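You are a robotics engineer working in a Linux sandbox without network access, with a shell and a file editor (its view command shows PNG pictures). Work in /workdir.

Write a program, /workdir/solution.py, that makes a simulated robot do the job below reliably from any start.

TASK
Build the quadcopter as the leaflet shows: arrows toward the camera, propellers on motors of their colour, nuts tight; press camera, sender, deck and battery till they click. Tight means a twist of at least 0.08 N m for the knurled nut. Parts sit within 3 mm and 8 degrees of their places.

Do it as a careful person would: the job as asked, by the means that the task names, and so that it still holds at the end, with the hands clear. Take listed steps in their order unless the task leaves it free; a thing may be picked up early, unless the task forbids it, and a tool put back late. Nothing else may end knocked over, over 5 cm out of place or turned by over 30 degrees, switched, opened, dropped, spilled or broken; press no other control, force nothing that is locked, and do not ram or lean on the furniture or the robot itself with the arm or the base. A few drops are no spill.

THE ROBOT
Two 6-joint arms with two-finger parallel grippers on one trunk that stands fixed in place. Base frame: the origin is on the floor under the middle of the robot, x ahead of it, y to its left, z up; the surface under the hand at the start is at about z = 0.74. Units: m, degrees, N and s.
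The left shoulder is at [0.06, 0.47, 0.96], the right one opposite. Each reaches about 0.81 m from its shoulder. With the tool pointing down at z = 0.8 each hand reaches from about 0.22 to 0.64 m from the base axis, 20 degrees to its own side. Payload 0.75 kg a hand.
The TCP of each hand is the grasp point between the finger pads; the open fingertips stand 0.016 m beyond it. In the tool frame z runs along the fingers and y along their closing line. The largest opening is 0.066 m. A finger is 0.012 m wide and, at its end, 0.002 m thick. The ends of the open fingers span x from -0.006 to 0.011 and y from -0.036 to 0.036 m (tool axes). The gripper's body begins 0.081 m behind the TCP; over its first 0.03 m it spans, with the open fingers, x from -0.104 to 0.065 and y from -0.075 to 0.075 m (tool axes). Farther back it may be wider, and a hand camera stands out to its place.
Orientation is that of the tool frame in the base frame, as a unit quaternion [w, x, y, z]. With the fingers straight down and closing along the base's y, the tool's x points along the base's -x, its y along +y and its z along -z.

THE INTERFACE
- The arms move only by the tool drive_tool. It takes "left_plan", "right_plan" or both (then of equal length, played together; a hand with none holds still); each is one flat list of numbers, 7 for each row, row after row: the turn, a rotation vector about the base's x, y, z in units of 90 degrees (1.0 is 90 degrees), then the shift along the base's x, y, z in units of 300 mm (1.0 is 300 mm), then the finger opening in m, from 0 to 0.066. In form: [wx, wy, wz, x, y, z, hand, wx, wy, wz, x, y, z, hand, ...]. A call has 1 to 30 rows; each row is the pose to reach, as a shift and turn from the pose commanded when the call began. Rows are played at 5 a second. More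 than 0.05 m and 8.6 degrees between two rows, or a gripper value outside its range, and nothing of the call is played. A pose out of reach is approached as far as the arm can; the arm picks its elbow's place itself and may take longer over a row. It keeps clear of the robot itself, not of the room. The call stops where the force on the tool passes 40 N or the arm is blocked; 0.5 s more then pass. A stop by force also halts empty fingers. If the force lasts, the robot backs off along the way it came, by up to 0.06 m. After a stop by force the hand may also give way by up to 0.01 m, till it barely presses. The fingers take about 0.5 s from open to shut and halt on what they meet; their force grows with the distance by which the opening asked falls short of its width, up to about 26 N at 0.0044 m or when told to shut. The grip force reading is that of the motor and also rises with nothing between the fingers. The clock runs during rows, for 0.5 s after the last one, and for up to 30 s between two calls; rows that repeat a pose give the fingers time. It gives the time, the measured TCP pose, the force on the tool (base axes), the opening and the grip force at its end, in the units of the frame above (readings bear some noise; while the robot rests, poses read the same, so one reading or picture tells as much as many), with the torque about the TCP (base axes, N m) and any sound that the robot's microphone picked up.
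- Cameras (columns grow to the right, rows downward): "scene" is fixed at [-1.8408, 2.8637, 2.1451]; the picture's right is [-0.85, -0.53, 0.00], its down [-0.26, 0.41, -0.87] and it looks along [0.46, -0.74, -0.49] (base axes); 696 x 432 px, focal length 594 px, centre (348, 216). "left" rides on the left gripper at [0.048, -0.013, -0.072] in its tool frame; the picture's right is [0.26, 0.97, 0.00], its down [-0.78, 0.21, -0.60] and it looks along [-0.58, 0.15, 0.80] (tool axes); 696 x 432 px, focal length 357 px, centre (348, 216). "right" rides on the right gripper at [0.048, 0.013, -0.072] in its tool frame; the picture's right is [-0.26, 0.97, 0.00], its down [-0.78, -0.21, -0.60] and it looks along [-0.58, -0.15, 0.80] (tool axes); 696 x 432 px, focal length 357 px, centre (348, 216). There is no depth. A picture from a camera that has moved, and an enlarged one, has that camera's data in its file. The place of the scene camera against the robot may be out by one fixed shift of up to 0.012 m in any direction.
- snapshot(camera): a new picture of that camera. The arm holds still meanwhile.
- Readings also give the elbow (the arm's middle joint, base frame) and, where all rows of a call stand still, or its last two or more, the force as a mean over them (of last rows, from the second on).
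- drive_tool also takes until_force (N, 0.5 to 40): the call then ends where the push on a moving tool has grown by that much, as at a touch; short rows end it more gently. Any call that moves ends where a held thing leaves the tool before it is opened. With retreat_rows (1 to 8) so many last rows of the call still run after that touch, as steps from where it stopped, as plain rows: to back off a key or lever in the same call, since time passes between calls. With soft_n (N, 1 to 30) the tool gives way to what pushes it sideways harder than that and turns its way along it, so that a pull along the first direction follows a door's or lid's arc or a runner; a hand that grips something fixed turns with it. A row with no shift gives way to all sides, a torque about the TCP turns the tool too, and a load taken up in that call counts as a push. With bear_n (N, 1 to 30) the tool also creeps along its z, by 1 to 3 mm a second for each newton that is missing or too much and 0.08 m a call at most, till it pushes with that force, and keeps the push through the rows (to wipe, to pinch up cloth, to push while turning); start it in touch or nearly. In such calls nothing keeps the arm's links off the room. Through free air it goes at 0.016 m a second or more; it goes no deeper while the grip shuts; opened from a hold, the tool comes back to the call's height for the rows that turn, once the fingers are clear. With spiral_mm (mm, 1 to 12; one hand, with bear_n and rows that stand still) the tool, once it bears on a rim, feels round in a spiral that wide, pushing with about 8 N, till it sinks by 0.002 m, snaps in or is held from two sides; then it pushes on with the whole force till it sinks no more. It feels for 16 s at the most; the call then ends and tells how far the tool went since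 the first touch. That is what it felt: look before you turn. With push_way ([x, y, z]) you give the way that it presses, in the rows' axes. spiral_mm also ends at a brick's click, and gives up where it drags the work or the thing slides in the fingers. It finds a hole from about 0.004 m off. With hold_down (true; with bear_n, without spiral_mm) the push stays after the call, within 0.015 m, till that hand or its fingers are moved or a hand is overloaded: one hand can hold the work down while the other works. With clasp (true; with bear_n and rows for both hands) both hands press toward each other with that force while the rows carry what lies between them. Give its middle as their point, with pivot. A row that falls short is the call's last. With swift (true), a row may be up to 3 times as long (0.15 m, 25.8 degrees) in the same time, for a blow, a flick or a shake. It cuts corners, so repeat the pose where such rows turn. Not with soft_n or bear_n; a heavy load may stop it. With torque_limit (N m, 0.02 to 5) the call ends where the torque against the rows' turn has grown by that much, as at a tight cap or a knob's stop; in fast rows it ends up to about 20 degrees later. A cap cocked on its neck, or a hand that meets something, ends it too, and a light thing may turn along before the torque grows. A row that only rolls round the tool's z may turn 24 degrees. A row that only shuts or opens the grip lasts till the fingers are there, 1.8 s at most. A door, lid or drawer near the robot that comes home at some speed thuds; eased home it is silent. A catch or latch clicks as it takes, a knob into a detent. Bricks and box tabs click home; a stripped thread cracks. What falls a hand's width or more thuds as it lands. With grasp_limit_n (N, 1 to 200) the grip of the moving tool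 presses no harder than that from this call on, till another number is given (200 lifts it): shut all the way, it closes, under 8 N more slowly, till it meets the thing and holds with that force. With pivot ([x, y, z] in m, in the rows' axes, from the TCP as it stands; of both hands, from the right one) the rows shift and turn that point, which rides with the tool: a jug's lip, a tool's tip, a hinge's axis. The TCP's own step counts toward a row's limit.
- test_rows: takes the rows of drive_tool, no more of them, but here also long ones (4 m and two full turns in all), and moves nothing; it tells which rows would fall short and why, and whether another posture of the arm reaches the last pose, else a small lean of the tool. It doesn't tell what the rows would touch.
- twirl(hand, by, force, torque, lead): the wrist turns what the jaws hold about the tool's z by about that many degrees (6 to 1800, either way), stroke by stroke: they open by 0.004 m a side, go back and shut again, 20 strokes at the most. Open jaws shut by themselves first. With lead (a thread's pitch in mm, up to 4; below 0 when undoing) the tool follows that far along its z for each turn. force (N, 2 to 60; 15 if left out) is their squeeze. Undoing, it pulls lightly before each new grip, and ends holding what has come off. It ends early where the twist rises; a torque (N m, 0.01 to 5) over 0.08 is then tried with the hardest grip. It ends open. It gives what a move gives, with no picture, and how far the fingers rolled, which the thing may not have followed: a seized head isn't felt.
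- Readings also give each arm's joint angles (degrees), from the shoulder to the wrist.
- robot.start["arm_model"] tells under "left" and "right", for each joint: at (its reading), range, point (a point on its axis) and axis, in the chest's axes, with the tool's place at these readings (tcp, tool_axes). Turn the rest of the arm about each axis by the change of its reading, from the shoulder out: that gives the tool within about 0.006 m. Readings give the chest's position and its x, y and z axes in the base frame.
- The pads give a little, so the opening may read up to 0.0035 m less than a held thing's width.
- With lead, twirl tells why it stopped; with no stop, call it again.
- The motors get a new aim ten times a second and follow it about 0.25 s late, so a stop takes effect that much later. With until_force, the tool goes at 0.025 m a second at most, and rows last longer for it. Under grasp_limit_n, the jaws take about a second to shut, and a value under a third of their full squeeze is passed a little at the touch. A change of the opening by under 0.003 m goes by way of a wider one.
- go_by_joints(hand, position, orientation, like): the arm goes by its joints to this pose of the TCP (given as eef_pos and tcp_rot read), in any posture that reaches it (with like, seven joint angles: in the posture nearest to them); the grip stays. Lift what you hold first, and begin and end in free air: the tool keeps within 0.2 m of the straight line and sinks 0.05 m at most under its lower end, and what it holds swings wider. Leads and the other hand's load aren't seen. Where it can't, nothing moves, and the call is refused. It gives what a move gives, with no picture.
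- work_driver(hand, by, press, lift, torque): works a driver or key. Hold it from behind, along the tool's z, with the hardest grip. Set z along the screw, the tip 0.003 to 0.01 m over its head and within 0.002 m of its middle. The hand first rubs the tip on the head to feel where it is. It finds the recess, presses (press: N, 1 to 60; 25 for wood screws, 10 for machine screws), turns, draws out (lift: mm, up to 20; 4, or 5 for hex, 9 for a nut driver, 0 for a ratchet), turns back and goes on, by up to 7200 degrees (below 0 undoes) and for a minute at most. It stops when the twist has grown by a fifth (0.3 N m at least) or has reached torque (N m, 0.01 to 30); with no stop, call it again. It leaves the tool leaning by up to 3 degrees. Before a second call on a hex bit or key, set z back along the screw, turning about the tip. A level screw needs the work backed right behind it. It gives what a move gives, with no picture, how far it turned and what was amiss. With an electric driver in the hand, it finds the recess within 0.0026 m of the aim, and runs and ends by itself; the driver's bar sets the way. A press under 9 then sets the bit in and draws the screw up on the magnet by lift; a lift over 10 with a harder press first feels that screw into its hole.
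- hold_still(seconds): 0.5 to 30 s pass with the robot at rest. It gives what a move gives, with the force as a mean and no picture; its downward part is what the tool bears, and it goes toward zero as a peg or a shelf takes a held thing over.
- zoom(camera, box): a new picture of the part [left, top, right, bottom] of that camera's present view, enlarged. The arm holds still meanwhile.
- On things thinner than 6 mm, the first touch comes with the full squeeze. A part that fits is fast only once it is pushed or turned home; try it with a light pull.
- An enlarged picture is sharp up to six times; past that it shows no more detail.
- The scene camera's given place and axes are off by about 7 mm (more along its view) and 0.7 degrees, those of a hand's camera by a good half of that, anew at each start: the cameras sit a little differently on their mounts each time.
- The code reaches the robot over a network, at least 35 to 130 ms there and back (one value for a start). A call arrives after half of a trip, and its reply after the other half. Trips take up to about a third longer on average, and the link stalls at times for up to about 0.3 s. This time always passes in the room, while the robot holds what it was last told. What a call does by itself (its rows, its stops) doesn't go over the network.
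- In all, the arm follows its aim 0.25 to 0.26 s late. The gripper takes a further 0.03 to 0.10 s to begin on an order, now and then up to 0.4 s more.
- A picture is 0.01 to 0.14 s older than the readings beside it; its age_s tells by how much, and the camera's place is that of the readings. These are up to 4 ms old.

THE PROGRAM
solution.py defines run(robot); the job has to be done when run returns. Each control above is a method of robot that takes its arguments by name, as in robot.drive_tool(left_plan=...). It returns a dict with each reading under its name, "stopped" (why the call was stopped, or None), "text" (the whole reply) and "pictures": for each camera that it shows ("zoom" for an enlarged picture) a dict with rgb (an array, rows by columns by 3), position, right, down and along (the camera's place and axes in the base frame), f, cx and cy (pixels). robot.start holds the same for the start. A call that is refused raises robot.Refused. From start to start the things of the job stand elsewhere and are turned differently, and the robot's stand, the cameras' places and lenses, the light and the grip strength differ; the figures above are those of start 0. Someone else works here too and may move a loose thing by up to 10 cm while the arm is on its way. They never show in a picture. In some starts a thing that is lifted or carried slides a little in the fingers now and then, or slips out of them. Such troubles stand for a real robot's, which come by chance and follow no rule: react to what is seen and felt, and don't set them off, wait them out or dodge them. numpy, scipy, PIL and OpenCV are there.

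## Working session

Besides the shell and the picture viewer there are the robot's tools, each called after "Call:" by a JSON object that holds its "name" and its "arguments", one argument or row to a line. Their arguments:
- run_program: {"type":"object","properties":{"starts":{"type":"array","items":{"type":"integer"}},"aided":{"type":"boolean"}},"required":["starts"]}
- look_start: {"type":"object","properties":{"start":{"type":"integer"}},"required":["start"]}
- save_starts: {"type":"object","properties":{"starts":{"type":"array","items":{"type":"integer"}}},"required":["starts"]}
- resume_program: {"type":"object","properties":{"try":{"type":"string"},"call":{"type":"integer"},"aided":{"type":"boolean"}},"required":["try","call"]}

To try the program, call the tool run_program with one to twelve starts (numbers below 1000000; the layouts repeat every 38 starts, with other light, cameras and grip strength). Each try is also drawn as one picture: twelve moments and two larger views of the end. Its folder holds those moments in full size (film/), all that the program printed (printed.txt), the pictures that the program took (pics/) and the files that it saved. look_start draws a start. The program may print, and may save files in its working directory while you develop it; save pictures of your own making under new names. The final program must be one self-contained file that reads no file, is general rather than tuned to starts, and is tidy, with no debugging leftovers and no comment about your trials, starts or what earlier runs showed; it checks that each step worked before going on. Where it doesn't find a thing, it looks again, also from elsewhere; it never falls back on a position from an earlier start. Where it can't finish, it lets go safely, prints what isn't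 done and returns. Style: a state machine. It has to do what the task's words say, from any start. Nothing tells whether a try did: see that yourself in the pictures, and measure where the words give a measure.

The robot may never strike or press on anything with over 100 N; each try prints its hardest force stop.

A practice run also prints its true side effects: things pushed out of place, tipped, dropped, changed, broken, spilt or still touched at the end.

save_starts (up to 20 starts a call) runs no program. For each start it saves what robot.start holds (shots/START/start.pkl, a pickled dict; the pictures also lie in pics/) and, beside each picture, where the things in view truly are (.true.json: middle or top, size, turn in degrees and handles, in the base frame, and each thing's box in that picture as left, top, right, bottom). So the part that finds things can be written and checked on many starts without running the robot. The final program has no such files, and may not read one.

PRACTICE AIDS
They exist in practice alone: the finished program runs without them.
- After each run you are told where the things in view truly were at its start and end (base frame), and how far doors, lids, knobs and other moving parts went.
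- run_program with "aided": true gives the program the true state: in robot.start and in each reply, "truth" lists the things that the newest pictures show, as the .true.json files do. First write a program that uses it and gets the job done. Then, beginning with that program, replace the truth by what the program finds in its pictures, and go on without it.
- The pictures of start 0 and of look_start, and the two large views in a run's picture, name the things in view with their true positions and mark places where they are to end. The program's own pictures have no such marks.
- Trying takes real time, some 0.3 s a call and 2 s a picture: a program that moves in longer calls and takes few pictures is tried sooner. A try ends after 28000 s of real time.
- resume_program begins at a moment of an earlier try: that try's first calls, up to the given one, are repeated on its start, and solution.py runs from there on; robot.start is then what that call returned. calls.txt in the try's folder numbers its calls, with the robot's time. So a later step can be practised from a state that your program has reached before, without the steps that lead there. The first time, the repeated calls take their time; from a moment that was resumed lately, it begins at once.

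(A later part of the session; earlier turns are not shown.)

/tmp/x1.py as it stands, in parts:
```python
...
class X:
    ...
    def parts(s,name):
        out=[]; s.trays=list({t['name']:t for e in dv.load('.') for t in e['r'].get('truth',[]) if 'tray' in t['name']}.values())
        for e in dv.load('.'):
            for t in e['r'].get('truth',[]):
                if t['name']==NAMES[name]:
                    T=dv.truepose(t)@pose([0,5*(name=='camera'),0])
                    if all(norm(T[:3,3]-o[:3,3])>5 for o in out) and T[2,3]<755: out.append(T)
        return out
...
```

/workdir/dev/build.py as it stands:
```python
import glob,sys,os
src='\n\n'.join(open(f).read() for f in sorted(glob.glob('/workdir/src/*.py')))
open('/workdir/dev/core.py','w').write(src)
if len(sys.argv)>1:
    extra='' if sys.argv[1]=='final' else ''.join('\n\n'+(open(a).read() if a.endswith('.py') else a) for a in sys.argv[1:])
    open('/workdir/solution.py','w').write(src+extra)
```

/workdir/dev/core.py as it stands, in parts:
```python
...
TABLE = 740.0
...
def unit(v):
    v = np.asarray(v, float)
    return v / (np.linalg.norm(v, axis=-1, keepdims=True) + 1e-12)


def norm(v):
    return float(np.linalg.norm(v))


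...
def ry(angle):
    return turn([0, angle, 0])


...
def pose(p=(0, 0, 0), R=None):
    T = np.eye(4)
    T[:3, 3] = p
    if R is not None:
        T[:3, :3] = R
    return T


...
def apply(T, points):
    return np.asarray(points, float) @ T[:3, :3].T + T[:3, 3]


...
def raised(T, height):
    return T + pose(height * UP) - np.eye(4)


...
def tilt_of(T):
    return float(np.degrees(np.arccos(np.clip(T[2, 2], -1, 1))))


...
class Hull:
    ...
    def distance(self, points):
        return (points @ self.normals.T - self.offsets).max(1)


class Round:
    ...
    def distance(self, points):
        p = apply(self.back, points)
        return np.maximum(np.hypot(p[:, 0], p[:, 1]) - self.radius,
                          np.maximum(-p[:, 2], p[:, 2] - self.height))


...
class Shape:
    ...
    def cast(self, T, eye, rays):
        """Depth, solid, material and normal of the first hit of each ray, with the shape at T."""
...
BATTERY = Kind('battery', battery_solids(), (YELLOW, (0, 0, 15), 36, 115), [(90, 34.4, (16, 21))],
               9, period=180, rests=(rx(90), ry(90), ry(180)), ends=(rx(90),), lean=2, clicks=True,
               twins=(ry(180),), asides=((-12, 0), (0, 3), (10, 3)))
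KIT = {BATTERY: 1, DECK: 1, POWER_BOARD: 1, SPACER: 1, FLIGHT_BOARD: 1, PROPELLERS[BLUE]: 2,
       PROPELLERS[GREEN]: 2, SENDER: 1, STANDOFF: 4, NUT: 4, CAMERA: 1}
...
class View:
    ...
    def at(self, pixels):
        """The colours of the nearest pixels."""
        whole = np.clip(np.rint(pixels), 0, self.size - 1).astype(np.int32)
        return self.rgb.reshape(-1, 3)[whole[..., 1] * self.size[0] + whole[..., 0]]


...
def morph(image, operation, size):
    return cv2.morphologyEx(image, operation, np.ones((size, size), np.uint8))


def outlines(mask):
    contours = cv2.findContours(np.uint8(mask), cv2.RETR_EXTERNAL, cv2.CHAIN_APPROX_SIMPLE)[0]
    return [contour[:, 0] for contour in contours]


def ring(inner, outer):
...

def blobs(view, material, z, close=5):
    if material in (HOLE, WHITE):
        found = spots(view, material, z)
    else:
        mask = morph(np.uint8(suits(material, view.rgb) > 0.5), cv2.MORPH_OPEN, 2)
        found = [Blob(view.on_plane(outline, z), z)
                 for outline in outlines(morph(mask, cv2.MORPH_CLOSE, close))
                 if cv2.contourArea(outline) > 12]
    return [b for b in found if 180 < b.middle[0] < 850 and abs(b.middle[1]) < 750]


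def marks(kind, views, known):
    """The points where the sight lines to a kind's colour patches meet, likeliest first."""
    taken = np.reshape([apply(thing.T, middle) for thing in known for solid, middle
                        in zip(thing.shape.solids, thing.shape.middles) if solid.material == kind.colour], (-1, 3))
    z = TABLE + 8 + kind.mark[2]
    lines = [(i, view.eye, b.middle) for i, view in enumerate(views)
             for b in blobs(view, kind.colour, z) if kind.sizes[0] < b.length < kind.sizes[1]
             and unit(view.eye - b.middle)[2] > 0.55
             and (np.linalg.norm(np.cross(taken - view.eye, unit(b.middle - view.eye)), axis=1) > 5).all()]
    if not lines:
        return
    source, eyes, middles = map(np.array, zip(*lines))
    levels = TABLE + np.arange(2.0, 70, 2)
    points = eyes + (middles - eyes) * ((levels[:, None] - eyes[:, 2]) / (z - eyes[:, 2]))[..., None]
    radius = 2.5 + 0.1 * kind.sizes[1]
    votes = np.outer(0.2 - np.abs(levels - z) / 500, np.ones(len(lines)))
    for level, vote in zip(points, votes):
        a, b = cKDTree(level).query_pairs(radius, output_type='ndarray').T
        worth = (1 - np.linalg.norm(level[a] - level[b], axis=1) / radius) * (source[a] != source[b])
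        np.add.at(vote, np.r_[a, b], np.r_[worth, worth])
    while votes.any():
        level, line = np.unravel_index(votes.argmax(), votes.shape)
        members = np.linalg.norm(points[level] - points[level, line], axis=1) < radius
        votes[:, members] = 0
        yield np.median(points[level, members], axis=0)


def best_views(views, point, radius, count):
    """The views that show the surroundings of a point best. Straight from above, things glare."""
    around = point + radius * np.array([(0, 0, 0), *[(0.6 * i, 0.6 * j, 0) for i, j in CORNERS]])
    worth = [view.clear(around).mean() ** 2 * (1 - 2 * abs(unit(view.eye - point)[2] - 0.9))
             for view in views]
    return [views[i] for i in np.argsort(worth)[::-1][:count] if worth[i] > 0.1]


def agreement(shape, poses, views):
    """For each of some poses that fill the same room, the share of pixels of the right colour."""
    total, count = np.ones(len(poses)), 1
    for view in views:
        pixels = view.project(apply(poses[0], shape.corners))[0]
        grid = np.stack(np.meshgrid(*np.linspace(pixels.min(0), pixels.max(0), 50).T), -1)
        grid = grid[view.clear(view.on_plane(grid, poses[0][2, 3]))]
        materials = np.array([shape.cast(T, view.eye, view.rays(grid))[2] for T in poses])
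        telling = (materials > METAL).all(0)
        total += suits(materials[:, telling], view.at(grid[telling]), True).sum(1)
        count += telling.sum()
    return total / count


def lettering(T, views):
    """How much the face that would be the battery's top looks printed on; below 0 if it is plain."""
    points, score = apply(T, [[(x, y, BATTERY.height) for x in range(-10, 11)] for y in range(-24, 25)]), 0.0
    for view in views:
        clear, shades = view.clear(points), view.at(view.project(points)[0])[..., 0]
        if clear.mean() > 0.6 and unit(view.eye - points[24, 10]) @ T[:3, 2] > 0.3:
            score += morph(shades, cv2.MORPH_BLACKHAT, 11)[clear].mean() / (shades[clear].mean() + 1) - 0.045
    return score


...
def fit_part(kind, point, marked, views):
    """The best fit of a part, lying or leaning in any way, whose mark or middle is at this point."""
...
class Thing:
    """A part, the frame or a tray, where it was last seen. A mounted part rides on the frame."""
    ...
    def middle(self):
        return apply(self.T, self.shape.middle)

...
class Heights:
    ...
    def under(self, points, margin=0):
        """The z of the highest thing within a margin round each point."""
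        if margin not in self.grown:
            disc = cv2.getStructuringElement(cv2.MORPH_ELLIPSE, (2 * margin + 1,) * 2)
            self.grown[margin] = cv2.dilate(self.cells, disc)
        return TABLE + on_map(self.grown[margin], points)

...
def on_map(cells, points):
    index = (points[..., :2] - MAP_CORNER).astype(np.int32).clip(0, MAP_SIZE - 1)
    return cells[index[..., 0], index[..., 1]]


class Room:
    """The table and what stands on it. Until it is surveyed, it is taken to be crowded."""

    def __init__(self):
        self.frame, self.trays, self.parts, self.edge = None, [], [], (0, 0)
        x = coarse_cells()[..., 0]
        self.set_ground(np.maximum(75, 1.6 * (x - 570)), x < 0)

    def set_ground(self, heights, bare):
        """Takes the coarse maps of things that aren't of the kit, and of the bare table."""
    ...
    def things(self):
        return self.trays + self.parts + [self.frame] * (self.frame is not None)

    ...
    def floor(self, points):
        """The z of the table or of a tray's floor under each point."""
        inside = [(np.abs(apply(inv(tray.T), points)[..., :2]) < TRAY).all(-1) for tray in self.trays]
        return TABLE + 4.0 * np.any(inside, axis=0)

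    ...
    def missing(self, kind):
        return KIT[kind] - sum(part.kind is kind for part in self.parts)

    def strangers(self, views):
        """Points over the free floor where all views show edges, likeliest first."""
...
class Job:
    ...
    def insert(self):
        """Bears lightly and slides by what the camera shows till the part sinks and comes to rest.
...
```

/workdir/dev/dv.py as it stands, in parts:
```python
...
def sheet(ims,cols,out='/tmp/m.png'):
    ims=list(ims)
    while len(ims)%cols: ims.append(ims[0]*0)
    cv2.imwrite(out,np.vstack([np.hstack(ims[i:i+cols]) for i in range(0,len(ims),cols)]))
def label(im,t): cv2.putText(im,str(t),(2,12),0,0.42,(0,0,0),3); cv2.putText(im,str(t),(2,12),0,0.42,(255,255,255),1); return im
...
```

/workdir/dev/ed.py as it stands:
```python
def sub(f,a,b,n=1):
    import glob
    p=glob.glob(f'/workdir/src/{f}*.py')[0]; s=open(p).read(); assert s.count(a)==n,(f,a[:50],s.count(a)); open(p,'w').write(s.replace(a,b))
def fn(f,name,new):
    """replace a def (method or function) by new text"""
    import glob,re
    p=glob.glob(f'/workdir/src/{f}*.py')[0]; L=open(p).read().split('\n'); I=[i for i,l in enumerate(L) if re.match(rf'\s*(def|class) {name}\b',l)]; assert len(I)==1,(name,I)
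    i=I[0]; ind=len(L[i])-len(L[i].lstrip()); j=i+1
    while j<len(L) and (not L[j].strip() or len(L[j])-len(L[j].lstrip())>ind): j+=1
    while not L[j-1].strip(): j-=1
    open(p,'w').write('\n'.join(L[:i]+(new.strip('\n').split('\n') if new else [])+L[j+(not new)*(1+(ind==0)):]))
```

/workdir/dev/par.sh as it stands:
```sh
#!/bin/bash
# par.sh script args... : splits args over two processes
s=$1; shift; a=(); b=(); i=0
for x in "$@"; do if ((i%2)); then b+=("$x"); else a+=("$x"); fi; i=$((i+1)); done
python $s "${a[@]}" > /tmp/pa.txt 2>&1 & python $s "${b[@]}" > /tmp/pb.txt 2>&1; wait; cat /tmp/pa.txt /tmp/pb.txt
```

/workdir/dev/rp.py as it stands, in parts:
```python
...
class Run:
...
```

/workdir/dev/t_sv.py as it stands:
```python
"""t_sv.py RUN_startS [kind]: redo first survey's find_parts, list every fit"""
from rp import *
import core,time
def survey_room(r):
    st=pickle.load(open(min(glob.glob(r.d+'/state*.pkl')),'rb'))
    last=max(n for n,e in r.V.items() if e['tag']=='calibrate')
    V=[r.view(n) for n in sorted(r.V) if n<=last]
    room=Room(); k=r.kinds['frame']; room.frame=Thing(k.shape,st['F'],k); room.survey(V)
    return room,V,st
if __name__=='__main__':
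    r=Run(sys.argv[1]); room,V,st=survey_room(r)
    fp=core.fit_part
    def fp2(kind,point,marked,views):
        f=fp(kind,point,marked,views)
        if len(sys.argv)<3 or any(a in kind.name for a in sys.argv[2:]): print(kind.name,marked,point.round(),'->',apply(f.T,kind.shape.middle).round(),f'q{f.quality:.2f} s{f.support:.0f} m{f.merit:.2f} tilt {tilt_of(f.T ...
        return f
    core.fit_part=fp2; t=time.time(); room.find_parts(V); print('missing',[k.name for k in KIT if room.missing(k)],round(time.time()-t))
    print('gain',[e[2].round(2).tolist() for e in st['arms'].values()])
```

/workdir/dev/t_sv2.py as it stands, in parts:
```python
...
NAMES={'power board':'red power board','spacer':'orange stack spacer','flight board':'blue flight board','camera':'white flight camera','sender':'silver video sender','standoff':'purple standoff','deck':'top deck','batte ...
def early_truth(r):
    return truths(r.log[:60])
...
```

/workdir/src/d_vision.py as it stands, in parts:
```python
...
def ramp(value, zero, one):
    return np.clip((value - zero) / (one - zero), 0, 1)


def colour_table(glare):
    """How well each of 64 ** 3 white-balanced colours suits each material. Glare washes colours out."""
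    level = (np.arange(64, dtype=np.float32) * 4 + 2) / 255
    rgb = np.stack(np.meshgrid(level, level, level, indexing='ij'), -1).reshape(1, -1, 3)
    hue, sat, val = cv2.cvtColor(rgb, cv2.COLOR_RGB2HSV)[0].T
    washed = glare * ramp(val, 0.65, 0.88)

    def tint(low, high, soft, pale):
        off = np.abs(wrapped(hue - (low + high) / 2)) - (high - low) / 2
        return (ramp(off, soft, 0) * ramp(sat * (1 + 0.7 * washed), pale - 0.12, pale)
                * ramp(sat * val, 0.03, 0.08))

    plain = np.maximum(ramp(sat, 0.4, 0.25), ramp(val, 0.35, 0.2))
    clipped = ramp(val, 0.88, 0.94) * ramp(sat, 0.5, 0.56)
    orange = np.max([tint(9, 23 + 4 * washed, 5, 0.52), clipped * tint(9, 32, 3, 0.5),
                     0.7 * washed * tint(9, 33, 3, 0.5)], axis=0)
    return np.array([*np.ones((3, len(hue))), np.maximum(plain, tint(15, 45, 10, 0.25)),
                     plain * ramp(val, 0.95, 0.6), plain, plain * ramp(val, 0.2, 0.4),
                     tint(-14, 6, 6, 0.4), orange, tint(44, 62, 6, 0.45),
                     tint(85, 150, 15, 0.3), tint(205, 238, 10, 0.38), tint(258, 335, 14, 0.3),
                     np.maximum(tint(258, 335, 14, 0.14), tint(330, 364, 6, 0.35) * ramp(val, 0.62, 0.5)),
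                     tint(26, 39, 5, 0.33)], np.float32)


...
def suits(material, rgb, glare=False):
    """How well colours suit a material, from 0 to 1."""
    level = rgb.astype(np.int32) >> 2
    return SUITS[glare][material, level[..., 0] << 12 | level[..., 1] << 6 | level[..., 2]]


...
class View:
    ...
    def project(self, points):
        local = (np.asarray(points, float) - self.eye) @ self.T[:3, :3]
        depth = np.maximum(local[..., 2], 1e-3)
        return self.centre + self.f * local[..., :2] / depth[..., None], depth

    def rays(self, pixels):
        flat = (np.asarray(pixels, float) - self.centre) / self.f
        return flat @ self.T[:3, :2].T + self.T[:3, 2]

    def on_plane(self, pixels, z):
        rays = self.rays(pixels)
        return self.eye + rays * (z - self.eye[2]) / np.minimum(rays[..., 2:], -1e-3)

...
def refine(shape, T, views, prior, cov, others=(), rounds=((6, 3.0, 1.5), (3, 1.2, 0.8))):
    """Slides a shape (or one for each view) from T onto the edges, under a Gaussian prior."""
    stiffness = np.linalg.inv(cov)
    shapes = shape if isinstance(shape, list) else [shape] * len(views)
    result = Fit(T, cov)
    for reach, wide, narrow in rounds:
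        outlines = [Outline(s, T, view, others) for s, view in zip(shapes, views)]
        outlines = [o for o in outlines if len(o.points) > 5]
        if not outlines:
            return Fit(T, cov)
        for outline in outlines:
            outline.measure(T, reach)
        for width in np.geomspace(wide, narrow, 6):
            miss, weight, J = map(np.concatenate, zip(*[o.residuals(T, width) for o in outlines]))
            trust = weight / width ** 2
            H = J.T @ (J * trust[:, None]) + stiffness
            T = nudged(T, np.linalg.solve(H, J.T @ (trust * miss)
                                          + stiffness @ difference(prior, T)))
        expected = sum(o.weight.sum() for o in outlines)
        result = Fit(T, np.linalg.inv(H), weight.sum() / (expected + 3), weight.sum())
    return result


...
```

```bash
cd /workdir/dev; cat > t_bat.py <<'E'
from t_sv2 import *
def hsv(c): return cv2.cvtColor(np.float32(c).reshape(1,-1,3)/255,cv2.COLOR_RGB2HSV)[0]
for a in sys.argv[1:]:
    r=Run(a); last=max(n for n,e in r.V.items() if e['tag']=='calibrate'); V=[r.view(n) for n in sorted(r.V) if n<=last]; tr=early_truth(r); k=BATTERY
    p=np.array([t for t in tr if t['name']==NAMES[k.name]][0]['centre'])*1e3
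    f=fit_part(k,p,False,V); T=f.T
    if T[2,2]<0: T=T@pose(k.shape.middle,ry(180))@pose(-k.shape.middle)
    points=apply(T, [[(x, y, BATTERY.height) for x in range(-10, 11)] for y in range(-24, 25)]); out=[]; side=[]; top=[]; wood=[]
    for view in best_views(V,p,k.shape.radius,8):
        clear, sh = view.clear(points), view.at(view.project(points)[0])
        if clear.mean() > 0.6 and unit(view.eye - points[24, 10]) @ T[:3, 2] > 0.3:
            out.append('/'.join(f'{1000*morph(sh[...,c], cv2.MORPH_BLACKHAT, 11)[clear].mean() / (sh[...,c][clear].mean() + 1):.0f}' for c in (0,1)))
        pixels = view.project(apply(T, k.shape.corners))[0]
        grid = np.stack(np.meshgrid(*np.linspace(pixels.min(0), pixels.max(0), 50).T), -1); grid = grid[view.clear(view.on_plane(grid, T[2, 3]))]
        _,_,m,face=k.shape.cast(T,view.eye,view.rays(grid)); c=view.at(grid)
        side+=list(c[(m==YELLOW)&(face[:,2]<.5)]); top+=list(c[(m==YELLOW)&(face[:,2]>.5)])
        w=view.rgb.reshape(-1,3)[::31]; h=hsv(w); wood+=list(w[(h[:,0]>22)&(h[:,0]<46)&(h[:,1]>.25)])
    print(a[4:],*out)
    for nm,c in (('side',side),('top',top),('wood',wood)): print('    ',nm,np.percentile(hsv(c)*[1,100,100],[10,50,90],axis=0).T.round().astype(int).tolist(),end='')
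    print()
E
B="033_start202 039_start1063 039_start1017 039_start1080 039_start1066 039_start1048 039_start1018 033_start201 039_start1034 039_start1031"; ./par.sh t_bat.py $B | head -30; cat t_lost.py; cat cases.py
```

```text
start202 34/57 83/114 70/96 53/95 67/87
     side [[41, 44, 48], [45, 71, 81], [49, 67, 88]]     top [[51, 59, 65], [13, 32, 47], [84, 96, 100]]     wood [[26, 31, 38], [28, 39, 51], [15, 80, 99]]
start1017 76/98 87/103 95/115 82/106 104/136 77/97 85/104 72/109
     side [[35, 39, 42], [69, 84, 89], [54, 66, 81]]     top [[50, 56, 60], [20, 31, 47], [84, 99, 100]]     wood [[26, 31, 37], [29, 41, 50], [15, 85, 100]]
start1066 121/156 77/98 97/119 98/125 77/102 108/135 106/133 81/99
     side [[42, 45, 49], [40, 72, 79], [42, 60, 81]]     top [[52, 58, 62], [35, 47, 58], [73, 91, 100]]     wood [[26, 31, 34], [29, 44, 50], [18, 79, 98]]
start1018 151/161 138/148 159/162 141/141
     side [[44, 46, 47], [46, 74, 83], [34, 44, 53]]     top [[46, 48, 49], [58, 71, 79], [57, 74, 94]]     wood [[27, 31, 32], [30, 48, 52], [10, 56, 73]]
start1034 113/166 89/158 75/118 132/137 107/124 116/123
     side [[40, 45, 47], [7, 66, 78], [34, 55, 74]]     top [[46, 52, 59], [44, 57, 76], [69, 96, 100]]     wood [[29, 31, 32], [30, 48, 52], [24, 83, 97]]
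start1063 17/40 66/84 26/52 42/76
     side [[39, 45, 47], [34, 64, 75], [54, 69, 85]]     top [[51, 56, 60], [18, 31, 45], [91, 100, 100]]     wood [[26, 31, 39], [28, 39, 50], [17, 86, 100]]
start1080 84/106 129/157 107/132 54/85 150/194 80/129 108/132
     side [[35, 38, 45], [64, 82, 89], [50, 67, 88]]     top [[51, 58, 62], [35, 51, 61], [81, 98, 100]]     wood [[27, 31, 37], [30, 42, 50], [17, 82, 100]]
start1048 76/99 111/143 92/124 85/115 98/132 98/133 91/121 89/119
     side [[36, 40, 44], [65, 82, 88], [59, 71, 85]]     top [[55, 64, 66], [35, 42, 56], [80, 99, 100]]     wood [[27, 31, 37], [30, 44, 51], [23, 89, 97]]
start201 59/90 79/117 52/78 93/138 126/153
     side [[40, 44, 47], [40, 72, 78], [49, 62, 80]]     top [[51, 58, 60], [42, 53, 63], [83, 100, 100]]     wood [[28, 31, 32], [29, 47, 51], [18, 89, 100]]
start1031 114/153 120/146 139/164 130/160
     side [[36, 41, 43], [68, 86, 89], [55, 71, 83]]     top [[48, 56, 59], [43, 49, 66], [75, 98, 100]]     wood [[27, 30, 34], [29, 45, 52], [16, 78, 99]]
"""t_lost.py [ids|kind] : offline re-find on harness cases"""
from rp import *
import time
C=pickle.load(open('/workdir/cache/cases.pkl','rb')); RUNS={}
def setup(i):
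    c=C[i]; r=RUNS.get(c['run']) or RUNS.setdefault(c['run'],Run(c['run'])); s=pickle.load(open(c['file'],'rb')); room=Room(); room.ground,room.bare=(s[k].repeat(4,0).repeat(4,1) for k in('ground','bare'))
    fk=FRAMES[c['swap']]; room.frame=Thing(fk.shape,s['F'],fk); room.trays=[Thing(sh,T) for sh,T in zip((RIM,RIM,ELECTRONICS_RESTS),s['trays'])]
    for name,T,seat in s['parts']: k=KINDS[name]; t=Thing(k.shape,T,k); t.seat=seat; room.parts.append(t)
    return c,room,[r.view(n) for n in c['views']],s
def crop(v,p,half,size=200):
    (x,y),d=v.project(p); z=2*half*v.f/d
    return cv2.warpAffine(v.rgb[...,::-1],np.array([[size/z,0,size/2-x*size/z],[0,size/z,size/2-y*size/z]]),(size,size),flags=cv2.INTER_CUBIC)
def ids(args):
    out=[]
    for a in args: out+=[int(a)] if a.isdigit() else list(range(*map(int,a.split(':')))) if ':' in a else [i for i,c in enumerate(C) if a in c['kind']]
    return [i for i in out if i not in(7,64,70,71,72,73,74,75,82,83,84,85,86,87)]
if __name__=='__main__':
    ok=0; I=ids(sys.argv[1:])
    for i in I:
        c,room,V,s=setup(i); k=KINDS[c['kind']]; n=len(room.parts); t0=time.time(); room.find_parts(V); t=c['truth'][0]; p=np.array(t['centre'])*1e3
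        new=[x for x in room.parts[n:] if x.kind is k]; tt=t.get('tilt',0)
        good=[x for x in new if norm(x.middle-p)<12 and (abs(tilt_of(x.T)-tt)<12 or k in(STANDOFF,SPACER,*PROPELLERS.values()) and abs(180-tilt_of(x.T)-tt)<12)]
        ok+=bool(good)
        if not good: print(i,c['kind'],'tilt',tt,'away',round(norm((p-s['T'][:3,3])[:2])),'seen',sum(bool(v.clear(p[None])[0]) for v in V),'->',[(round(norm(x.middle-p)),round(tilt_of(x.T))) for x in new],f'{time.time()-t0:.0f}s',flush=True)
    print('ok',ok,'of',len(I))
"""all search cases of harness runs, with truth"""
from rp import *
from t_det import NAMES
def cases(pattern='022_start*'):
    out=[]
    for d in sorted(glob.glob('/workdir/runs/'+pattern)):
        r=Run(d); L={e['n']:e for e in r.log}
        for f in sorted(glob.glob(d+'/lost*.pkl')):
            s=pickle.load(open(f,'rb')); vs=[]
            for n in sorted(r.V):
                if n>=s['n']:
                    if r.V[n]['tag']!='search' or len(vs)==4: break
                    vs.append(n)
            T=[]
            for n in vs:
                for t in L[n]['r'].get('truth',[]):
                    if t['name']==NAMES[s['kind']] and not any(norm(np.subtract(t['centre'],o['centre']))<.004 for o in T): T.append(t)
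            known=[apply(p[1],KINDS[p[0]].shape.middle) for p in s['parts'] if p[0]==s['kind']]
            T=[t for t in T if all(norm((np.array(t['centre'])*1e3-k)[:2])>14 for k in known)]
            out.append(dict(run=d,n=s['n'],kind=s['kind'],views=vs,truth=T,file=f,swap=FRAMES.index(r.kinds['frame'])))
    return out
if __name__=='__main__':
    C=cases(); pickle.dump(C,open('/workdir/cache/cases.pkl','wb'))
    print([c['truth'] for c in C if c['truth']][3])
    for i,c in enumerate(C):
        print(i,c['run'].split('start')[-1],c['n'],c['kind'],len(c['views']),*[(np.round(np.array(t['centre'])*1e3).astype(int).tolist(),np.round(np.array(t['foot_top_z'])*1e3-740).astype(int).tolist()) for t in c['truth']])
```

```bash
cd /workdir/dev; cat > /tmp/e2.py <<'E'
import sys; sys.path.insert(0,'/workdir/dev')
from ed import *
sub('d_','''                     0.7 * washed * tint(9, 33, 3, 0.5)], axis=0)
''','''                     0.7 * washed * tint(9, 33, 3, 0.5)], axis=0)
    yellow = tint(44 - 7 * glare * ramp(sat, 0.6, 0.7), 62 + 3 * washed, 6, 0.45)
''')
sub('d_','orange, tint(44, 62, 6, 0.45),','orange, yellow,')
sub('f_','view.at(view.project(points)[0])[..., 0]\n        if clear.mean()','view.at(view.project(points)[0])[..., 1]\n        if clear.mean()')
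fn('f_','outlines','''
def outlines(mask):
    contours = cv2.findContours(np.uint8(mask), cv2.RETR_LIST, cv2.CHAIN_APPROX_SIMPLE)[0]
    return [contour[:, 0] for contour in contours if cv2.contourArea(contour, oriented=True) <= 0]
''')
sub('f_','def blobs(view, material, z, close=5):','def blobs(view, material, z, close=5, glare=False):')
sub('f_','suits(material, view.rgb) > 0.5','suits(material, view.rgb, glare) > 0.5')
sub('f_','def marks(kind, views, known):','def marks(kind, views, known, glare):')
sub('f_','''             for b in blobs(view, kind.colour, z) if kind.sizes[0] < b.length < kind.sizes[1]
             and unit''','''             for b in blobs(view, kind.colour, z, 13 if glare else 5, glare)
             if kind.sizes[0] < b.length < kind.sizes[1] and unit''')
sub('f_','''        materials = np.array([shape.cast(T, view.eye, view.rays(grid))[2] for T in poses])
        telling = (materials > METAL).all(0)
''','''        _, _, materials, faces = map(np.array, zip(*[shape.cast(T, view.eye, view.rays(grid)) for T in poses]))
        shaded = (materials[0] == WHITE) & (faces[0] @ poses[0][2, :3] < 0.3)
        telling = (materials > METAL).all(0) & ~shaded
''')
fn('h_','find_parts','''
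    def leads(self, kind, views, found):
        """The points at which to try a kind of part, and whether each is that of its mark."""
        tried = []
        for points, marked in ((marks(kind, views, self.things(), False), True),
                               (marks(kind, views, self.things(), True), True), (self.strangers(views), False)):
            free = (point for point in points if on_map(self.bare, point)
                    and all(norm(point - other) > 3 for other in tried)
                    and all(thing.distance(point) > 3 for thing in self.parts + [self.frame] + certain(found)))
            for point in itertools.islice(free, 16):
                tried.append(point)
                yield point, marked
                if len(certain(found)) >= self.missing(kind):
                    return

    def find_parts(self, views):
        """Adds the parts of the kit that these views show and that aren't known yet."""
        for kind in filter(self.missing, KIT):
            found, heights = {}, self.heights()
            for point, marked in self.leads(kind, views, found):
                fit = fit_part(kind, point, marked, views)
                thing, corners = Thing(kind.shape, fit.T, kind), apply(fit.T, kind.shape.corners)
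                rests = TABLE - 10 < corners[:, 2].min() < heights.under(corners, 8).max() + 17
                same = [t for t in found if norm((t.middle - thing.middle)[:2]) < 9.5]
                if (fit.quality > kind.quality and fit.support > 25 and rests
                        and all(found[t].merit < fit.merit for t in same)
                        and all(t.distance(thing.middle) > 0.5 for t in self.parts + [self.frame] + certain(found))):
                    found[thing] = fit
                    for other in same:
                        del found[other]
            for thing in sorted(found, key=lambda t: -found[t].merit)[:self.missing(kind)]:
                sunk = self.floor(thing.middle) - apply(thing.T, kind.shape.corners)[:, 2].min()
                thing.T = raised(thing.T, max(sunk, 0))
                self.parts.append(thing)
''')
sub('h_','''class Room:
''','''def certain(found):
    return [thing for thing, fit in found.items() if fit.quality > thing.kind.quality + 0.15]


class Room:
''')
E
python /tmp/e2.py; python build.py; python -c "
import cv2,numpy as np
m=np.zeros((30,30),np.uint8); m[2:28,2:28]=1; m[8:20,8:20]=0; m[12:15,12:15]=1
print([cv2.contourArea(c,oriented=True) for c in cv2.findContours(m,cv2.RETR_LIST,cv2.CHAIN_APPROX_SIMPLE)[0]])"
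time ./par.sh t_sv2.py 033_start202 $(cd ../runs; ls -d 039_*) | head -30
```

```text
[-4.0, 167.0, -625.0]
033_start202 107s fits 88 MISSING [] batt50 deck35 powe37 spac55 flig31 blue73 blue72 gree68 gree67 send57 stan67 stan72 stan66 stan59 nut82 nut82 nut82 nut75 came48!WRONG(t52)
039_start1017 48s fits 48 MISSING [] batt62 deck55 powe38 spac72 flig30 blue74 blue76 gree76 gree76 send62 stan79 stan70 stan62 stan68 nut84 nut85 nut71 nut81 came71
039_start1031 15s fits 19 MISSING [] batt63 deck53 powe43 spac66 flig37 blue68 blue68 gree73 gree68 send61 stan68 stan61 stan47 stan52 nut89 nut87 nut83 nut70 came67
039_start1048 14s fits 20 MISSING [] batt62 deck49(t11) powe41 spac61 flig37 blue76 blue72 gree76 gree73 send62 stan74 stan71 stan80 stan74 nut89 nut85 nut84 nut73 came67
039_start1066 32s fits 41 MISSING [] batt60 deck45 powe41 spac49 flig27 blue76 blue75 gree71 gree68 send62 stan63 stan53 stan40 stan36 nut83 nut76 nut73 nut71 came56
039_start1079 34s fits 42 MISSING [] batt50 deck46 powe39 spac70 flig27 blue73 blue69 gree72 gree67 send57 stan71 stan67 stan70 stan57 nut81 nut81 nut67 nut65 came63
039_start1096 14s fits 21 MISSING [] batt64 deck58 powe36 spac62 flig34 blue63 blue58 gree52 gree52 send49 stan66 stan64 stan66 stan66 nut72 nut69 nut69 nut69 came66
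039_start1011 31s fits 32 MISSING [] batt58 deck47 powe37 spac63 flig36 blue83 blue75 gree78 gree75 send59 stan66 stan67 stan76 stan57 nut74 nut76 nut62 nut62!WRONG(t64) came72
039_start1018 16s fits 21 MISSING [] batt64 deck57 powe47 spac75 flig32 blue70 blue57 gree54 gree54 send61 stan77 stan75 stan66 stan69 nut69 nut67 nut60 nut61 came63
039_start1034 64s fits 59 MISSING [] batt42 deck45 powe28 spac61 flig32 blue61 blue46 gree61 gree46 send47 stan59 stan50 stan46 stan44 nut69 nut69 nut66 nut59 came55
039_start1063 34s fits 45 MISSING [] batt40 deck53 powe38 spac54 flig27 blue71 blue66 gree70 gree67 send53 stan74 stan72 stan76 stan65 nut76 nut72 nut73 nut69 came58
039_start1070 17s fits 20 MISSING [] batt63 deck52 powe42 spac81 flig42 blue72 blue71 gree67 gree64 send66 stan75 stan71 stan70 stan73 nut82 nut79 nut74 nut65 came64
039_start1080 14s fits 20 MISSING [] batt58 deck53 powe45 spac52 flig36 blue63 blue66 gree59 gree62 send69 stan86 stan70 stan67 stan79 nut86 nut76 nut75 nut75 came87
real	4m44.279s
user	7m49.754s
sys	0m0.792s
```

```bash
cd /workdir/dev; cat > t_wrong.py <<'E'
from t_sv2 import *
ims=[]
for a in sys.argv[1:]:
    run,kind=a.split(':'); r=Run(run); room,V,st=survey_room(r); tr=early_truth(r); k=[k for k in KIT if kind in k.name][0]
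    room.parts=[Thing(KINDS[n].shape,T,KINDS[n]) for n,T,_ in []]
    miss=Room.missing; room.missing=lambda kk: miss(room,kk) if kk is k else 0
    fp=core.fit_part
    def fp2(kind,point,marked,views):
        f=fp(kind,point,marked,views); print(kind.name,marked,point.round(),'->',apply(f.T,kind.shape.middle).round(),f'q{f.quality:.2f} s{f.support:.0f} m{f.merit:.2f} tilt {tilt_of(f.T):.0f}'); return f
    core.fit_part=fp2; room.find_parts(V); core.fit_part=fp
    for th in room.parts:
        if [t for t in tr if t['name']==NAMES[th.kind.name] and norm(np.array(t['centre'])*1e3-th.middle)<18]: continue
        print('wrong',th.middle.round(),'low',apply(th.T,th.shape.corners)[:,2].min().round(1))
        vs=best_views(V,th.middle,k.shape.radius,5); size=220
        for v in vs:
            c,d=v.project(th.middle); z=6*k.shape.radius*v.f/d
            ims.append(label(cv2.warpAffine(v.rgb[...,::-1],np.array([[size/z,0,size/2-c[0]*size/z],[0,size/z,size/2-c[1]*size/z]]),(size,size),flags=cv2.INTER_CUBIC),str(v.n)))
        ims+=[np.zeros_like(ims[0])]*(5-len(vs))
sheet(ims,5)
E
python t_wrong.py 033_start202:camera 039_start1011:nut | head -30
```

```text
camera True [539.  67. 760.] -> [537.  71. 750.] q0.45 s238 m1.13 tilt 0
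camera True [623. 169. 772.] -> [640. 175. 752.] q0.48 s131 m1.20 tilt 52
wrong [640. 175. 753.] low 740.0
nut True [612. -66. 752.] -> [611. -65. 746.] q0.74 s240 m2.55 tilt 0
nut True [ 647. -366.  756.] -> [ 647. -365.  750.] q0.62 s187 m2.04 tilt 0
nut True [ 645. -274.  754.] -> [ 639. -276.  747.] q0.40 s114 m1.19 tilt 0
nut True [ 631. -371.  770.] -> [ 633. -359.  773.] q0.35 s77 m0.84 tilt 90
nut True [ 274. -213.  752.] -> [ 274. -213.  747.] q0.76 s107 m2.22 tilt 0
nut True [552. 347. 760.] -> [549. 353. 763.] q0.47 s139 m1.25 tilt 90
nut True [ 632. -282.  760.] -> [ 633. -279.  746.] q0.48 s141 m1.48 tilt 0
nut True [ 427. -324.  760.] -> [ 423. -320.  755.] q0.36 s88 m0.66 tilt 90
nut False [546. 350. 754.] -> [545. 345. 753.] q0.47 s109 m1.14 tilt 90
nut False [546. 378. 754.] -> [554. 377. 752.] q0.52 s142 m1.37 tilt 90
nut False [558.  10. 750.] -> [554.  10. 749.] q0.54 s187 m1.58 tilt 0
nut False [370. 218. 754.] -> [371. 213. 755.] q0.26 s122 m0.19 tilt 0
nut False [ 558. -334.  754.] -> [ 555. -338.  746.] q0.39 s79 m0.94 tilt 90
nut False [478. 210. 754.] -> [480. 214. 753.] q0.50 s134 m1.25 tilt 90
nut False [470. 350. 754.] -> [470. 351. 753.] q0.37 s91 m0.89 tilt 90
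nut False [502. 206. 754.] -> [495. 201. 750.] q0.34 s105 m0.79 tilt 0
nut False [334. 234. 754.] -> [329. 235. 754.] q0.48 s102 m0.93 tilt 90
nut False [ 490. -326.  754.] -> [ 490. -324.  750.] q0.39 s94 m0.92 tilt 90
nut False [470. 378. 754.] -> [470. 382. 753.] q0.37 s104 m0.89 tilt 90
nut False [334. 214. 754.] -> [331. 212. 752.] q0.42 s68 m0.95 tilt 90
nut False [586. 250. 754.] -> [586. 250. 759.] q0.38 s111 m0.64 tilt 0
nut False [ 426. -318.  754.] -> [ 427. -324.  753.] q0.60 s173 m0.13 tilt 0
wrong [554.  10. 749.] low 743.1
```

View /tmp/m.png

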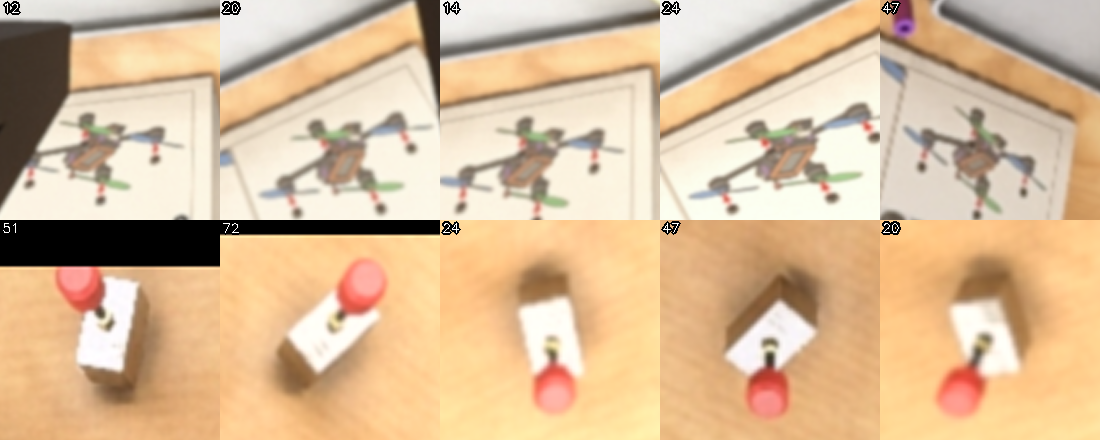

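```bash
cd /workdir; cat src/k_job.py | sed -n 1,330p
```

```text
# ---------------------------------------------------------------------------- the job

State = enum.Enum('State', 'START SURVEY CALIBRATE CHOOSE SEARCH APPROACH GRASP DRAG CARRY SET_DOWN '
                           'ALIGN FEEL INSERT PRESS PULL RELEASE INSPECT STRAIGHTEN SCREW TIGHTEN '
                           'RECOVER BACK_OUT CHECK FINISH DONE')

SURVEY_POSES = ((0, 230, -22), (0, 420, -20), (-5, 530, -5), (-20, 540, 0), (-22, 430, -20),
                (-35, 270, -22), (-55, 380, -20), (-40, 480, -15), (-35, 610, 20), (-48, 580, 10),
                (-62, 500, -10))
MOST_MOVES, MOST_SURVEYS, MOST_SWINGS, ENOUGH_EDGES = 30, 3, 6, 55
TIGHT, WRIST_FRICTION, STROKE = 0.08, 0.04, 332


class Job:
    """The state machine. Each state is the method of its name and returns the next state."""

    def __init__(self, robot):
        self.robot, self.room = robot, Room()
        self.hands = [Hand(robot, hand, self.room) for hand in HANDS]
        self.planner = Planner(self.room, self.hands)
        self.calibration = Calibration(self.hands)
        self.steps = leaflet(FRAMES[0])
        self.hand, self.move, self.lost, self.views = self.hands[0], None, None, []
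        self.looked, self.moves, self.surveys, self.blind, self.swung = None, 0, 0, 0, []

    def run(self):
        state = State.START
        while state is not State.DONE and self.moves < MOST_MOVES + 10:
            try:
                state = getattr(self, state.name.lower())()
            except (Trouble, ValueError, self.robot.Refused) as trouble:
                print(f'{state.name}: {trouble}')
                self.note_failure(state)
                state = State.RECOVER
        left = [step.kind.name for step in self.steps if not step.done]
        print('Not done: ' + ', '.join(left) if left else 'The quadcopter is built.')

    # ---- helpers

    def use(self, hand):
        """Makes one hand the working one, with the other out of its way."""
        self.hand = hand
        for other in self.hands:
            if other is not hand:
                other.park()
        return hand

    def nearest_hand(self, point):
        return min(self.hands, key=lambda hand: (not hand.load, norm(point - SHOULDER[hand.hand])))

    def lose(self, thing):
        self.lost = thing
        if thing in self.room.parts:
            self.room.parts.remove(thing)

    def finished(self, step):
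        step.done = True
        self.moves, self.surveys, self.planner.failures = 0, 0, []

    def fitted(self, part, step):
        step.part = part
        self.room.mount(part, step.seat)
        if step.kind is not NUT:
            self.finished(step)

    def clicked(self):
        step = self.move and self.move.step
        return bool(step and step.kind.clicks and (step.done or 'snap' in self.hand.sounds))

    def loose_nut(self):
        return next((step for step in self.steps if step.part and not step.done), None)

    def crooked_blade(self):
        return next((blade for blade in self.room.blades()
                     if abs(yaw_of(blade.seat)) > 4 and self.swung.count(blade) < MOST_SWINGS), None)

    def note_failure(self, state):
        self.moves += 1
        if state in (State.APPROACH, State.GRASP):
            self.planner.failures.append(self.move.start @ self.move.grasp.T)
        elif state in (State.INSERT, State.PRESS, State.PULL) and self.hand.tries > 1:
            self.planner.failures.append(self.move.goal @ self.move.grasp.T)

    # ---- looking closely

    def showing(self, view):
        """How many of the frame's edge samples should show past the fingers and other things."""
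        frame = self.room.frame
        return Outline(frame.shape, frame.T, view, self.room.around(frame)).weight.sum()

    def see(self, thing, views, reach, cov=None, least=0.22):
        """Corrects a thing's pose from close views, the newest first. Gives the quality, 0 if it isn't there."""
        kind, T = thing.kind, thing.T
        if cov is None:
            T, cov = self.room.expected(thing, reach, views[0])
        turns = [0]
        if reach > 6 and (kind.period or abs(T[2, 2]) < 0.9):
            turns += [-1, 1, -2, 2, -3, 3] if thing is self.room.frame else [-3, 3]
        fit = locate(thing.shape, [nudged(T, [0, 0, k * reach / 7.5, 0, 0, 0]) for k in turns], views, cov,
                     reach, self.room.around(thing))
        if reach > 4 and len(views) == 1:
            least = max(least, 0.25, kind.quality)
        if fit.quality < least or fit.support < 12 or kind is NUT and agreement(NUT.shape, [fit.T], views)[0] < 0.6:
            return 0
        if not kind.period:
            fit.T[:3, :3] = swing(T[:3, 2], fit.T[:3, 2]) @ T[:3, :3]
        self.room.put(thing, fit.T)
        return fit.quality

    def must_see(self, thing, views, reach):
        if not (self.see(thing, views, reach) or self.see(thing, views[:1], 2.5 * reach)):
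            self.lose(thing)
            raise Trouble(f'the {thing.kind.name} is not where it was')

    def see_load(self, view, cov=None):
        """Corrects how the load sits in the fingers. Unless it has slid, its distance is kept."""
        hand, load, before = self.hand, self.hand.load, self.hand.load.T
        sight, steady = unit(load.middle - view.eye), spread(0.7, 1, 1, 1)
        steady[3:, 3:] -= 0.998 * np.outer(sight, sight)
        quality = self.see(load, [view], 3, steady if cov is None else cov)
        slid = cov is None and norm(difference(load.T, before) / [3, 3, 3, 1, 1, 1]) > 1
        if slid or quality < 0.35:
            self.see(load, [view], 10, spread(8, 8, 4, 3), quality + (-0.02 if slid else 0.08))
        hand.hold = inv(hand.tool) @ load.T

    def see_blades(self, view):
        """Corrects how the mounted propellers are turned, from a view that has just shown the frame."""
        for blade in self.room.blades():
            T = inv(self.room.frame.T) @ true_turn(blade.shape, blade.T, view, self.room.around(blade))
            self.room.mount(blade, pose(blade.seat[:3, 3], rz(wrapped(2 * yaw_of(T)) / 2)))

    def see_assembly(self, reach):
        view = self.hand.look()
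        self.must_see(self.room.frame, [view], reach)
        self.see_blades(view)
        return view

    def sits(self, part, seat, view):
        """Whether a part is seen in its seat. Along the line of sight a picture tells less."""
        misfit = min((difference(T, self.room.frame.T @ seat) for T in part.T @ part.kind.symmetries), key=norm)
        sight = unit(part.middle - view.eye)
        return (norm(misfit[:3]) < 7 and norm(np.cross(misfit[3:], sight)) < 2
                and abs(misfit[3:] @ sight) < (2.8 if np.ptp(part.shape.corners[:, 0]) > 30 else 5))

    def adopt(self, part, view):
        """Takes a part as fitted if it is seen in an open seat and doesn't have to click."""
        for step in self.steps:
            if step.kind is part.kind and not (step.part or step.kind.clicks) and self.sits(part, step.seat, view):
                self.fitted(part, step)
                return True
        return False

    def misfit(self, view):
        """The turn and shift from the load to its seat, as far as a view shows them."""
        frame = self.room.frame
        self.see_load(view)
        if self.showing(view) > ENOUGH_EDGES:
            self.blind = 0 if self.see(frame, [view], 3) or self.see(frame, [view], 7) else self.blind + 1
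        if self.blind > 3:
            raise Trouble('the frame is not where it was')
        return difference(frame.T @ self.move.step.seat, self.hand.load.T)

    def over_goal(self, height):
        """The tool's pose with its load so high over its goal."""
        goal = self.room.frame.T @ self.move.step.seat if self.move.step else self.move.goal
        return raised(goal @ inv(self.hand.hold), height)

    def lifts_frame(self, unseen):
        """Lifts the load a little and looks whether the frame comes with it; if so, sets both down."""
        hand, frame = self.hand, self.room.frame
        hand.bear(1, hand.load.T[:3, 3], rows=2)
        down, standing, seat = hand.tool, frame.T, inv(frame.T) @ hand.load.T
        hand.line(raised(down, 10), 3, free=False)
        view, sightings = hand.look(), [(0.1, unseen)]
        self.see_load(view)
        for T in (standing, hand.load.T @ inv(seat)):
            self.room.put(frame, T)
            quality = self.see(frame, [view], 3, spread(2, 1, 1, 1))
            risen, apart = ((frame.T - standing) @ seat)[2, 3], norm((frame.T @ seat - hand.load.T)[:3, 3])
            sightings.append((quality, apart < max(risen, 4)))
        self.room.put(frame, standing)
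        if max(sightings)[1]:
            hand.line(down, 3, free=False)
        return max(sightings)[1]

    def calibrate_on(self, view):
        """Learns from a view from afar if it shows the frame."""
        frame = self.room.frame
        fit, kind = find_frame(view, spread(3, 10, 50, 10))
        if frame and (fit.quality < 0.3 or kind is not frame.kind):
            fit = locate(frame.shape, [frame.T], [view], spread(2, 3, 10, 5), 15)
        if fit.quality > 0.3:
            if not frame:
                self.room.frame, self.steps = Thing(kind.shape, fit.T, kind), leaflet(kind)
            self.calibration.add(view, fit)
            self.room.frame.T = self.calibration.place

    def take_stock(self, views):
        """Finds the frame again, and missing parts. True if nothing is lost any more."""
        room, frame, before = self.room, self.room.frame, self.room.frame.T
        for T in (before, likeliest_place(frame, views)):
            room.put(frame, T)
            near = sorted(views, key=self.showing, reverse=True)[:3]
            if near and self.showing(near[0]) > ENOUGH_EDGES and self.see(frame, near, 8, least=frame.kind.quality):
                room.put(frame, on_table(frame.T))
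                self.lost = None if self.lost is frame else self.lost
                break
        else:
            room.put(frame, before)
        missing = self.lost and self.lost is not frame and room.missing(self.lost.kind)
        room.find_parts(views)
        if missing and room.missing(self.lost.kind) < missing:
            self.lost = None
        return not self.lost

    # ---- looking around

    def start(self):
        for hand in self.hands:
            hand.gain = white_balance([self.robot.start['pictures'][hand.hand]['rgb']])
            hand.follow([hand.rest], opening=OPEN)
            hand.jump(hand.rest)
        return State.SURVEY

    def survey(self):
        """Sweeps both hands over the table, each time a little differently."""
        first = not self.room.trays
        self.views, self.surveys = [], self.surveys + 1
        if self.surveys > MOST_SURVEYS:
            self.moves = max(self.moves, MOST_MOVES)
            return State.FINISH
        aside = (0, 1, -1)[(self.surveys - first) % 3]
        for hand in self.hands:
            self.use(hand)
            views = []
            for azimuth, radius, pitch in SURVEY_POSES:
                R = rz((azimuth + 7 * aside) * SIDE[hand.hand])
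                T = pose(SHOULDER[hand.hand] + R @ [radius, 0, 30], R @ ry(180 - pitch) @ rz(40 * aside))
                if first:
                    hand.follow([T], free=False)
                views.append(hand.look() if first else hand.look_from(T))
            self.views += views
            if first:
                hand.mount = find_mount(hand.hand, views)
                for view in views:
                    self.calibrate_on(hand.placed(view))
        if first:
            return State.CALIBRATE if self.room.frame else State.SURVEY
        self.take_stock(self.views)
        if self.lost is self.room.frame:
            return State.SURVEY
        self.lost = None
        return State.CHOOSE

    def calibrate(self):
        """Views the frame from all round to find the joints' offsets, then maps the table."""
        for hand in self.hands[::-1]:
            for T in self.use(hand).viewpoints(self.room.frame.T[:3, 3], 280, 6):
                self.views.append(hand.look_from(T))
                self.calibrate_on(self.views[-1])
        self.views = [view.arm.placed(view) for view in self.views]
        self.room.survey(self.views)
        self.room.find_parts(self.views)
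        return State.SURVEY if any(map(self.room.missing, KIT)) else State.CHOOSE

    def search(self):
        """Looks round the place where a thing was lost."""
        point = np.r_[self.lost.middle[:2], TABLE]
        hand = self.use(self.nearest_hand(point))
        views = [hand.look_from(T) for T in hand.viewpoints(point, 250, 4)]
        return State.CHOOSE if self.take_stock(views) else State.SURVEY

    def choose(self):
        steps = [step for step in self.steps if not step.done]
        self.views, self.moves = [], self.moves + 1
        if self.moves > MOST_MOVES:
            return State.FINISH
        if self.lost:
            return State.SEARCH
        if self.crooked_blade() and not self.hand.load:
            return State.STRAIGHTEN
        if self.loose_nut() and not self.hand.load:
            return State.SCREW
        if not steps:
            return State.CHECK
        if not self.room.loose(steps[0].kind):
            return State.SURVEY
        self.move = self.planner.plan(steps)
        if self.move:
            self.take_over()
            return State.CARRY if self.hand.load else State.APPROACH
        print(f'There is no way to fit the {steps[0].kind.name} as things lie.')
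        hand = self.use(self.nearest_hand(self.room.frame.middle))
        thing = hand.load or self.room.loose(steps[0].kind)[0]
        if hand.load:
            hand.let_go()
        self.lose(thing)
        return State.SEARCH

    def take_over(self):
        """Takes on the planned move's hand and its choice among the thing's like-looking poses."""
        self.room.put(self.move.thing, self.move.start)
        if self.use(self.move.hand).load:
            self.hand.hold = inv(self.hand.tool) @ self.move.start

    # ---- picking up

    def approach(self):
        """Goes over the thing and looks whether it is still there, with room round it."""
        hand, move, thing, kind = self.hand, self.move, self.move.thing, self.move.thing.kind
        hand.travel(hand.above(move.start @ move.grasp.T @ pose(-25 * UP), 20), OPEN)
        self.views = [hand.look()]
        self.room.see_trays(self.views[0])
        self.must_see(thing, self.views, 14)
        frame = self.room.frame
        if 0 < norm(frame.middle - thing.middle) < 190 and self.showing(self.views[0]) > 3 * ENOUGH_EDGES:
            self.must_see(frame, self.views, 5)
        if kind.twins:
            thing.T = true_twin(kind, thing.T, self.views)
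        if kind is NUT and abs(thing.T[2, 2]) > 0.9:
            thing.T = true_side(thing.T, self.views)
        if self.adopt(thing, self.views[0]):
            return State.CHOOSE
        tool, heights = thing.T @ move.grasp.T, self.room.heights(self.room.with_riders(thing))
        gap = self.planner.finger_room(tool[None], move.grasp.width, heights)[1][0]
        if norm(difference(thing.T, move.start)) > 12 or not hand.reaches(tool, 21):
            return State.CHOOSE
        if gap < min(move.start_gap, 8) and self.looked is not thing:
            self.looked = thing
            return State.CHOOSE
```

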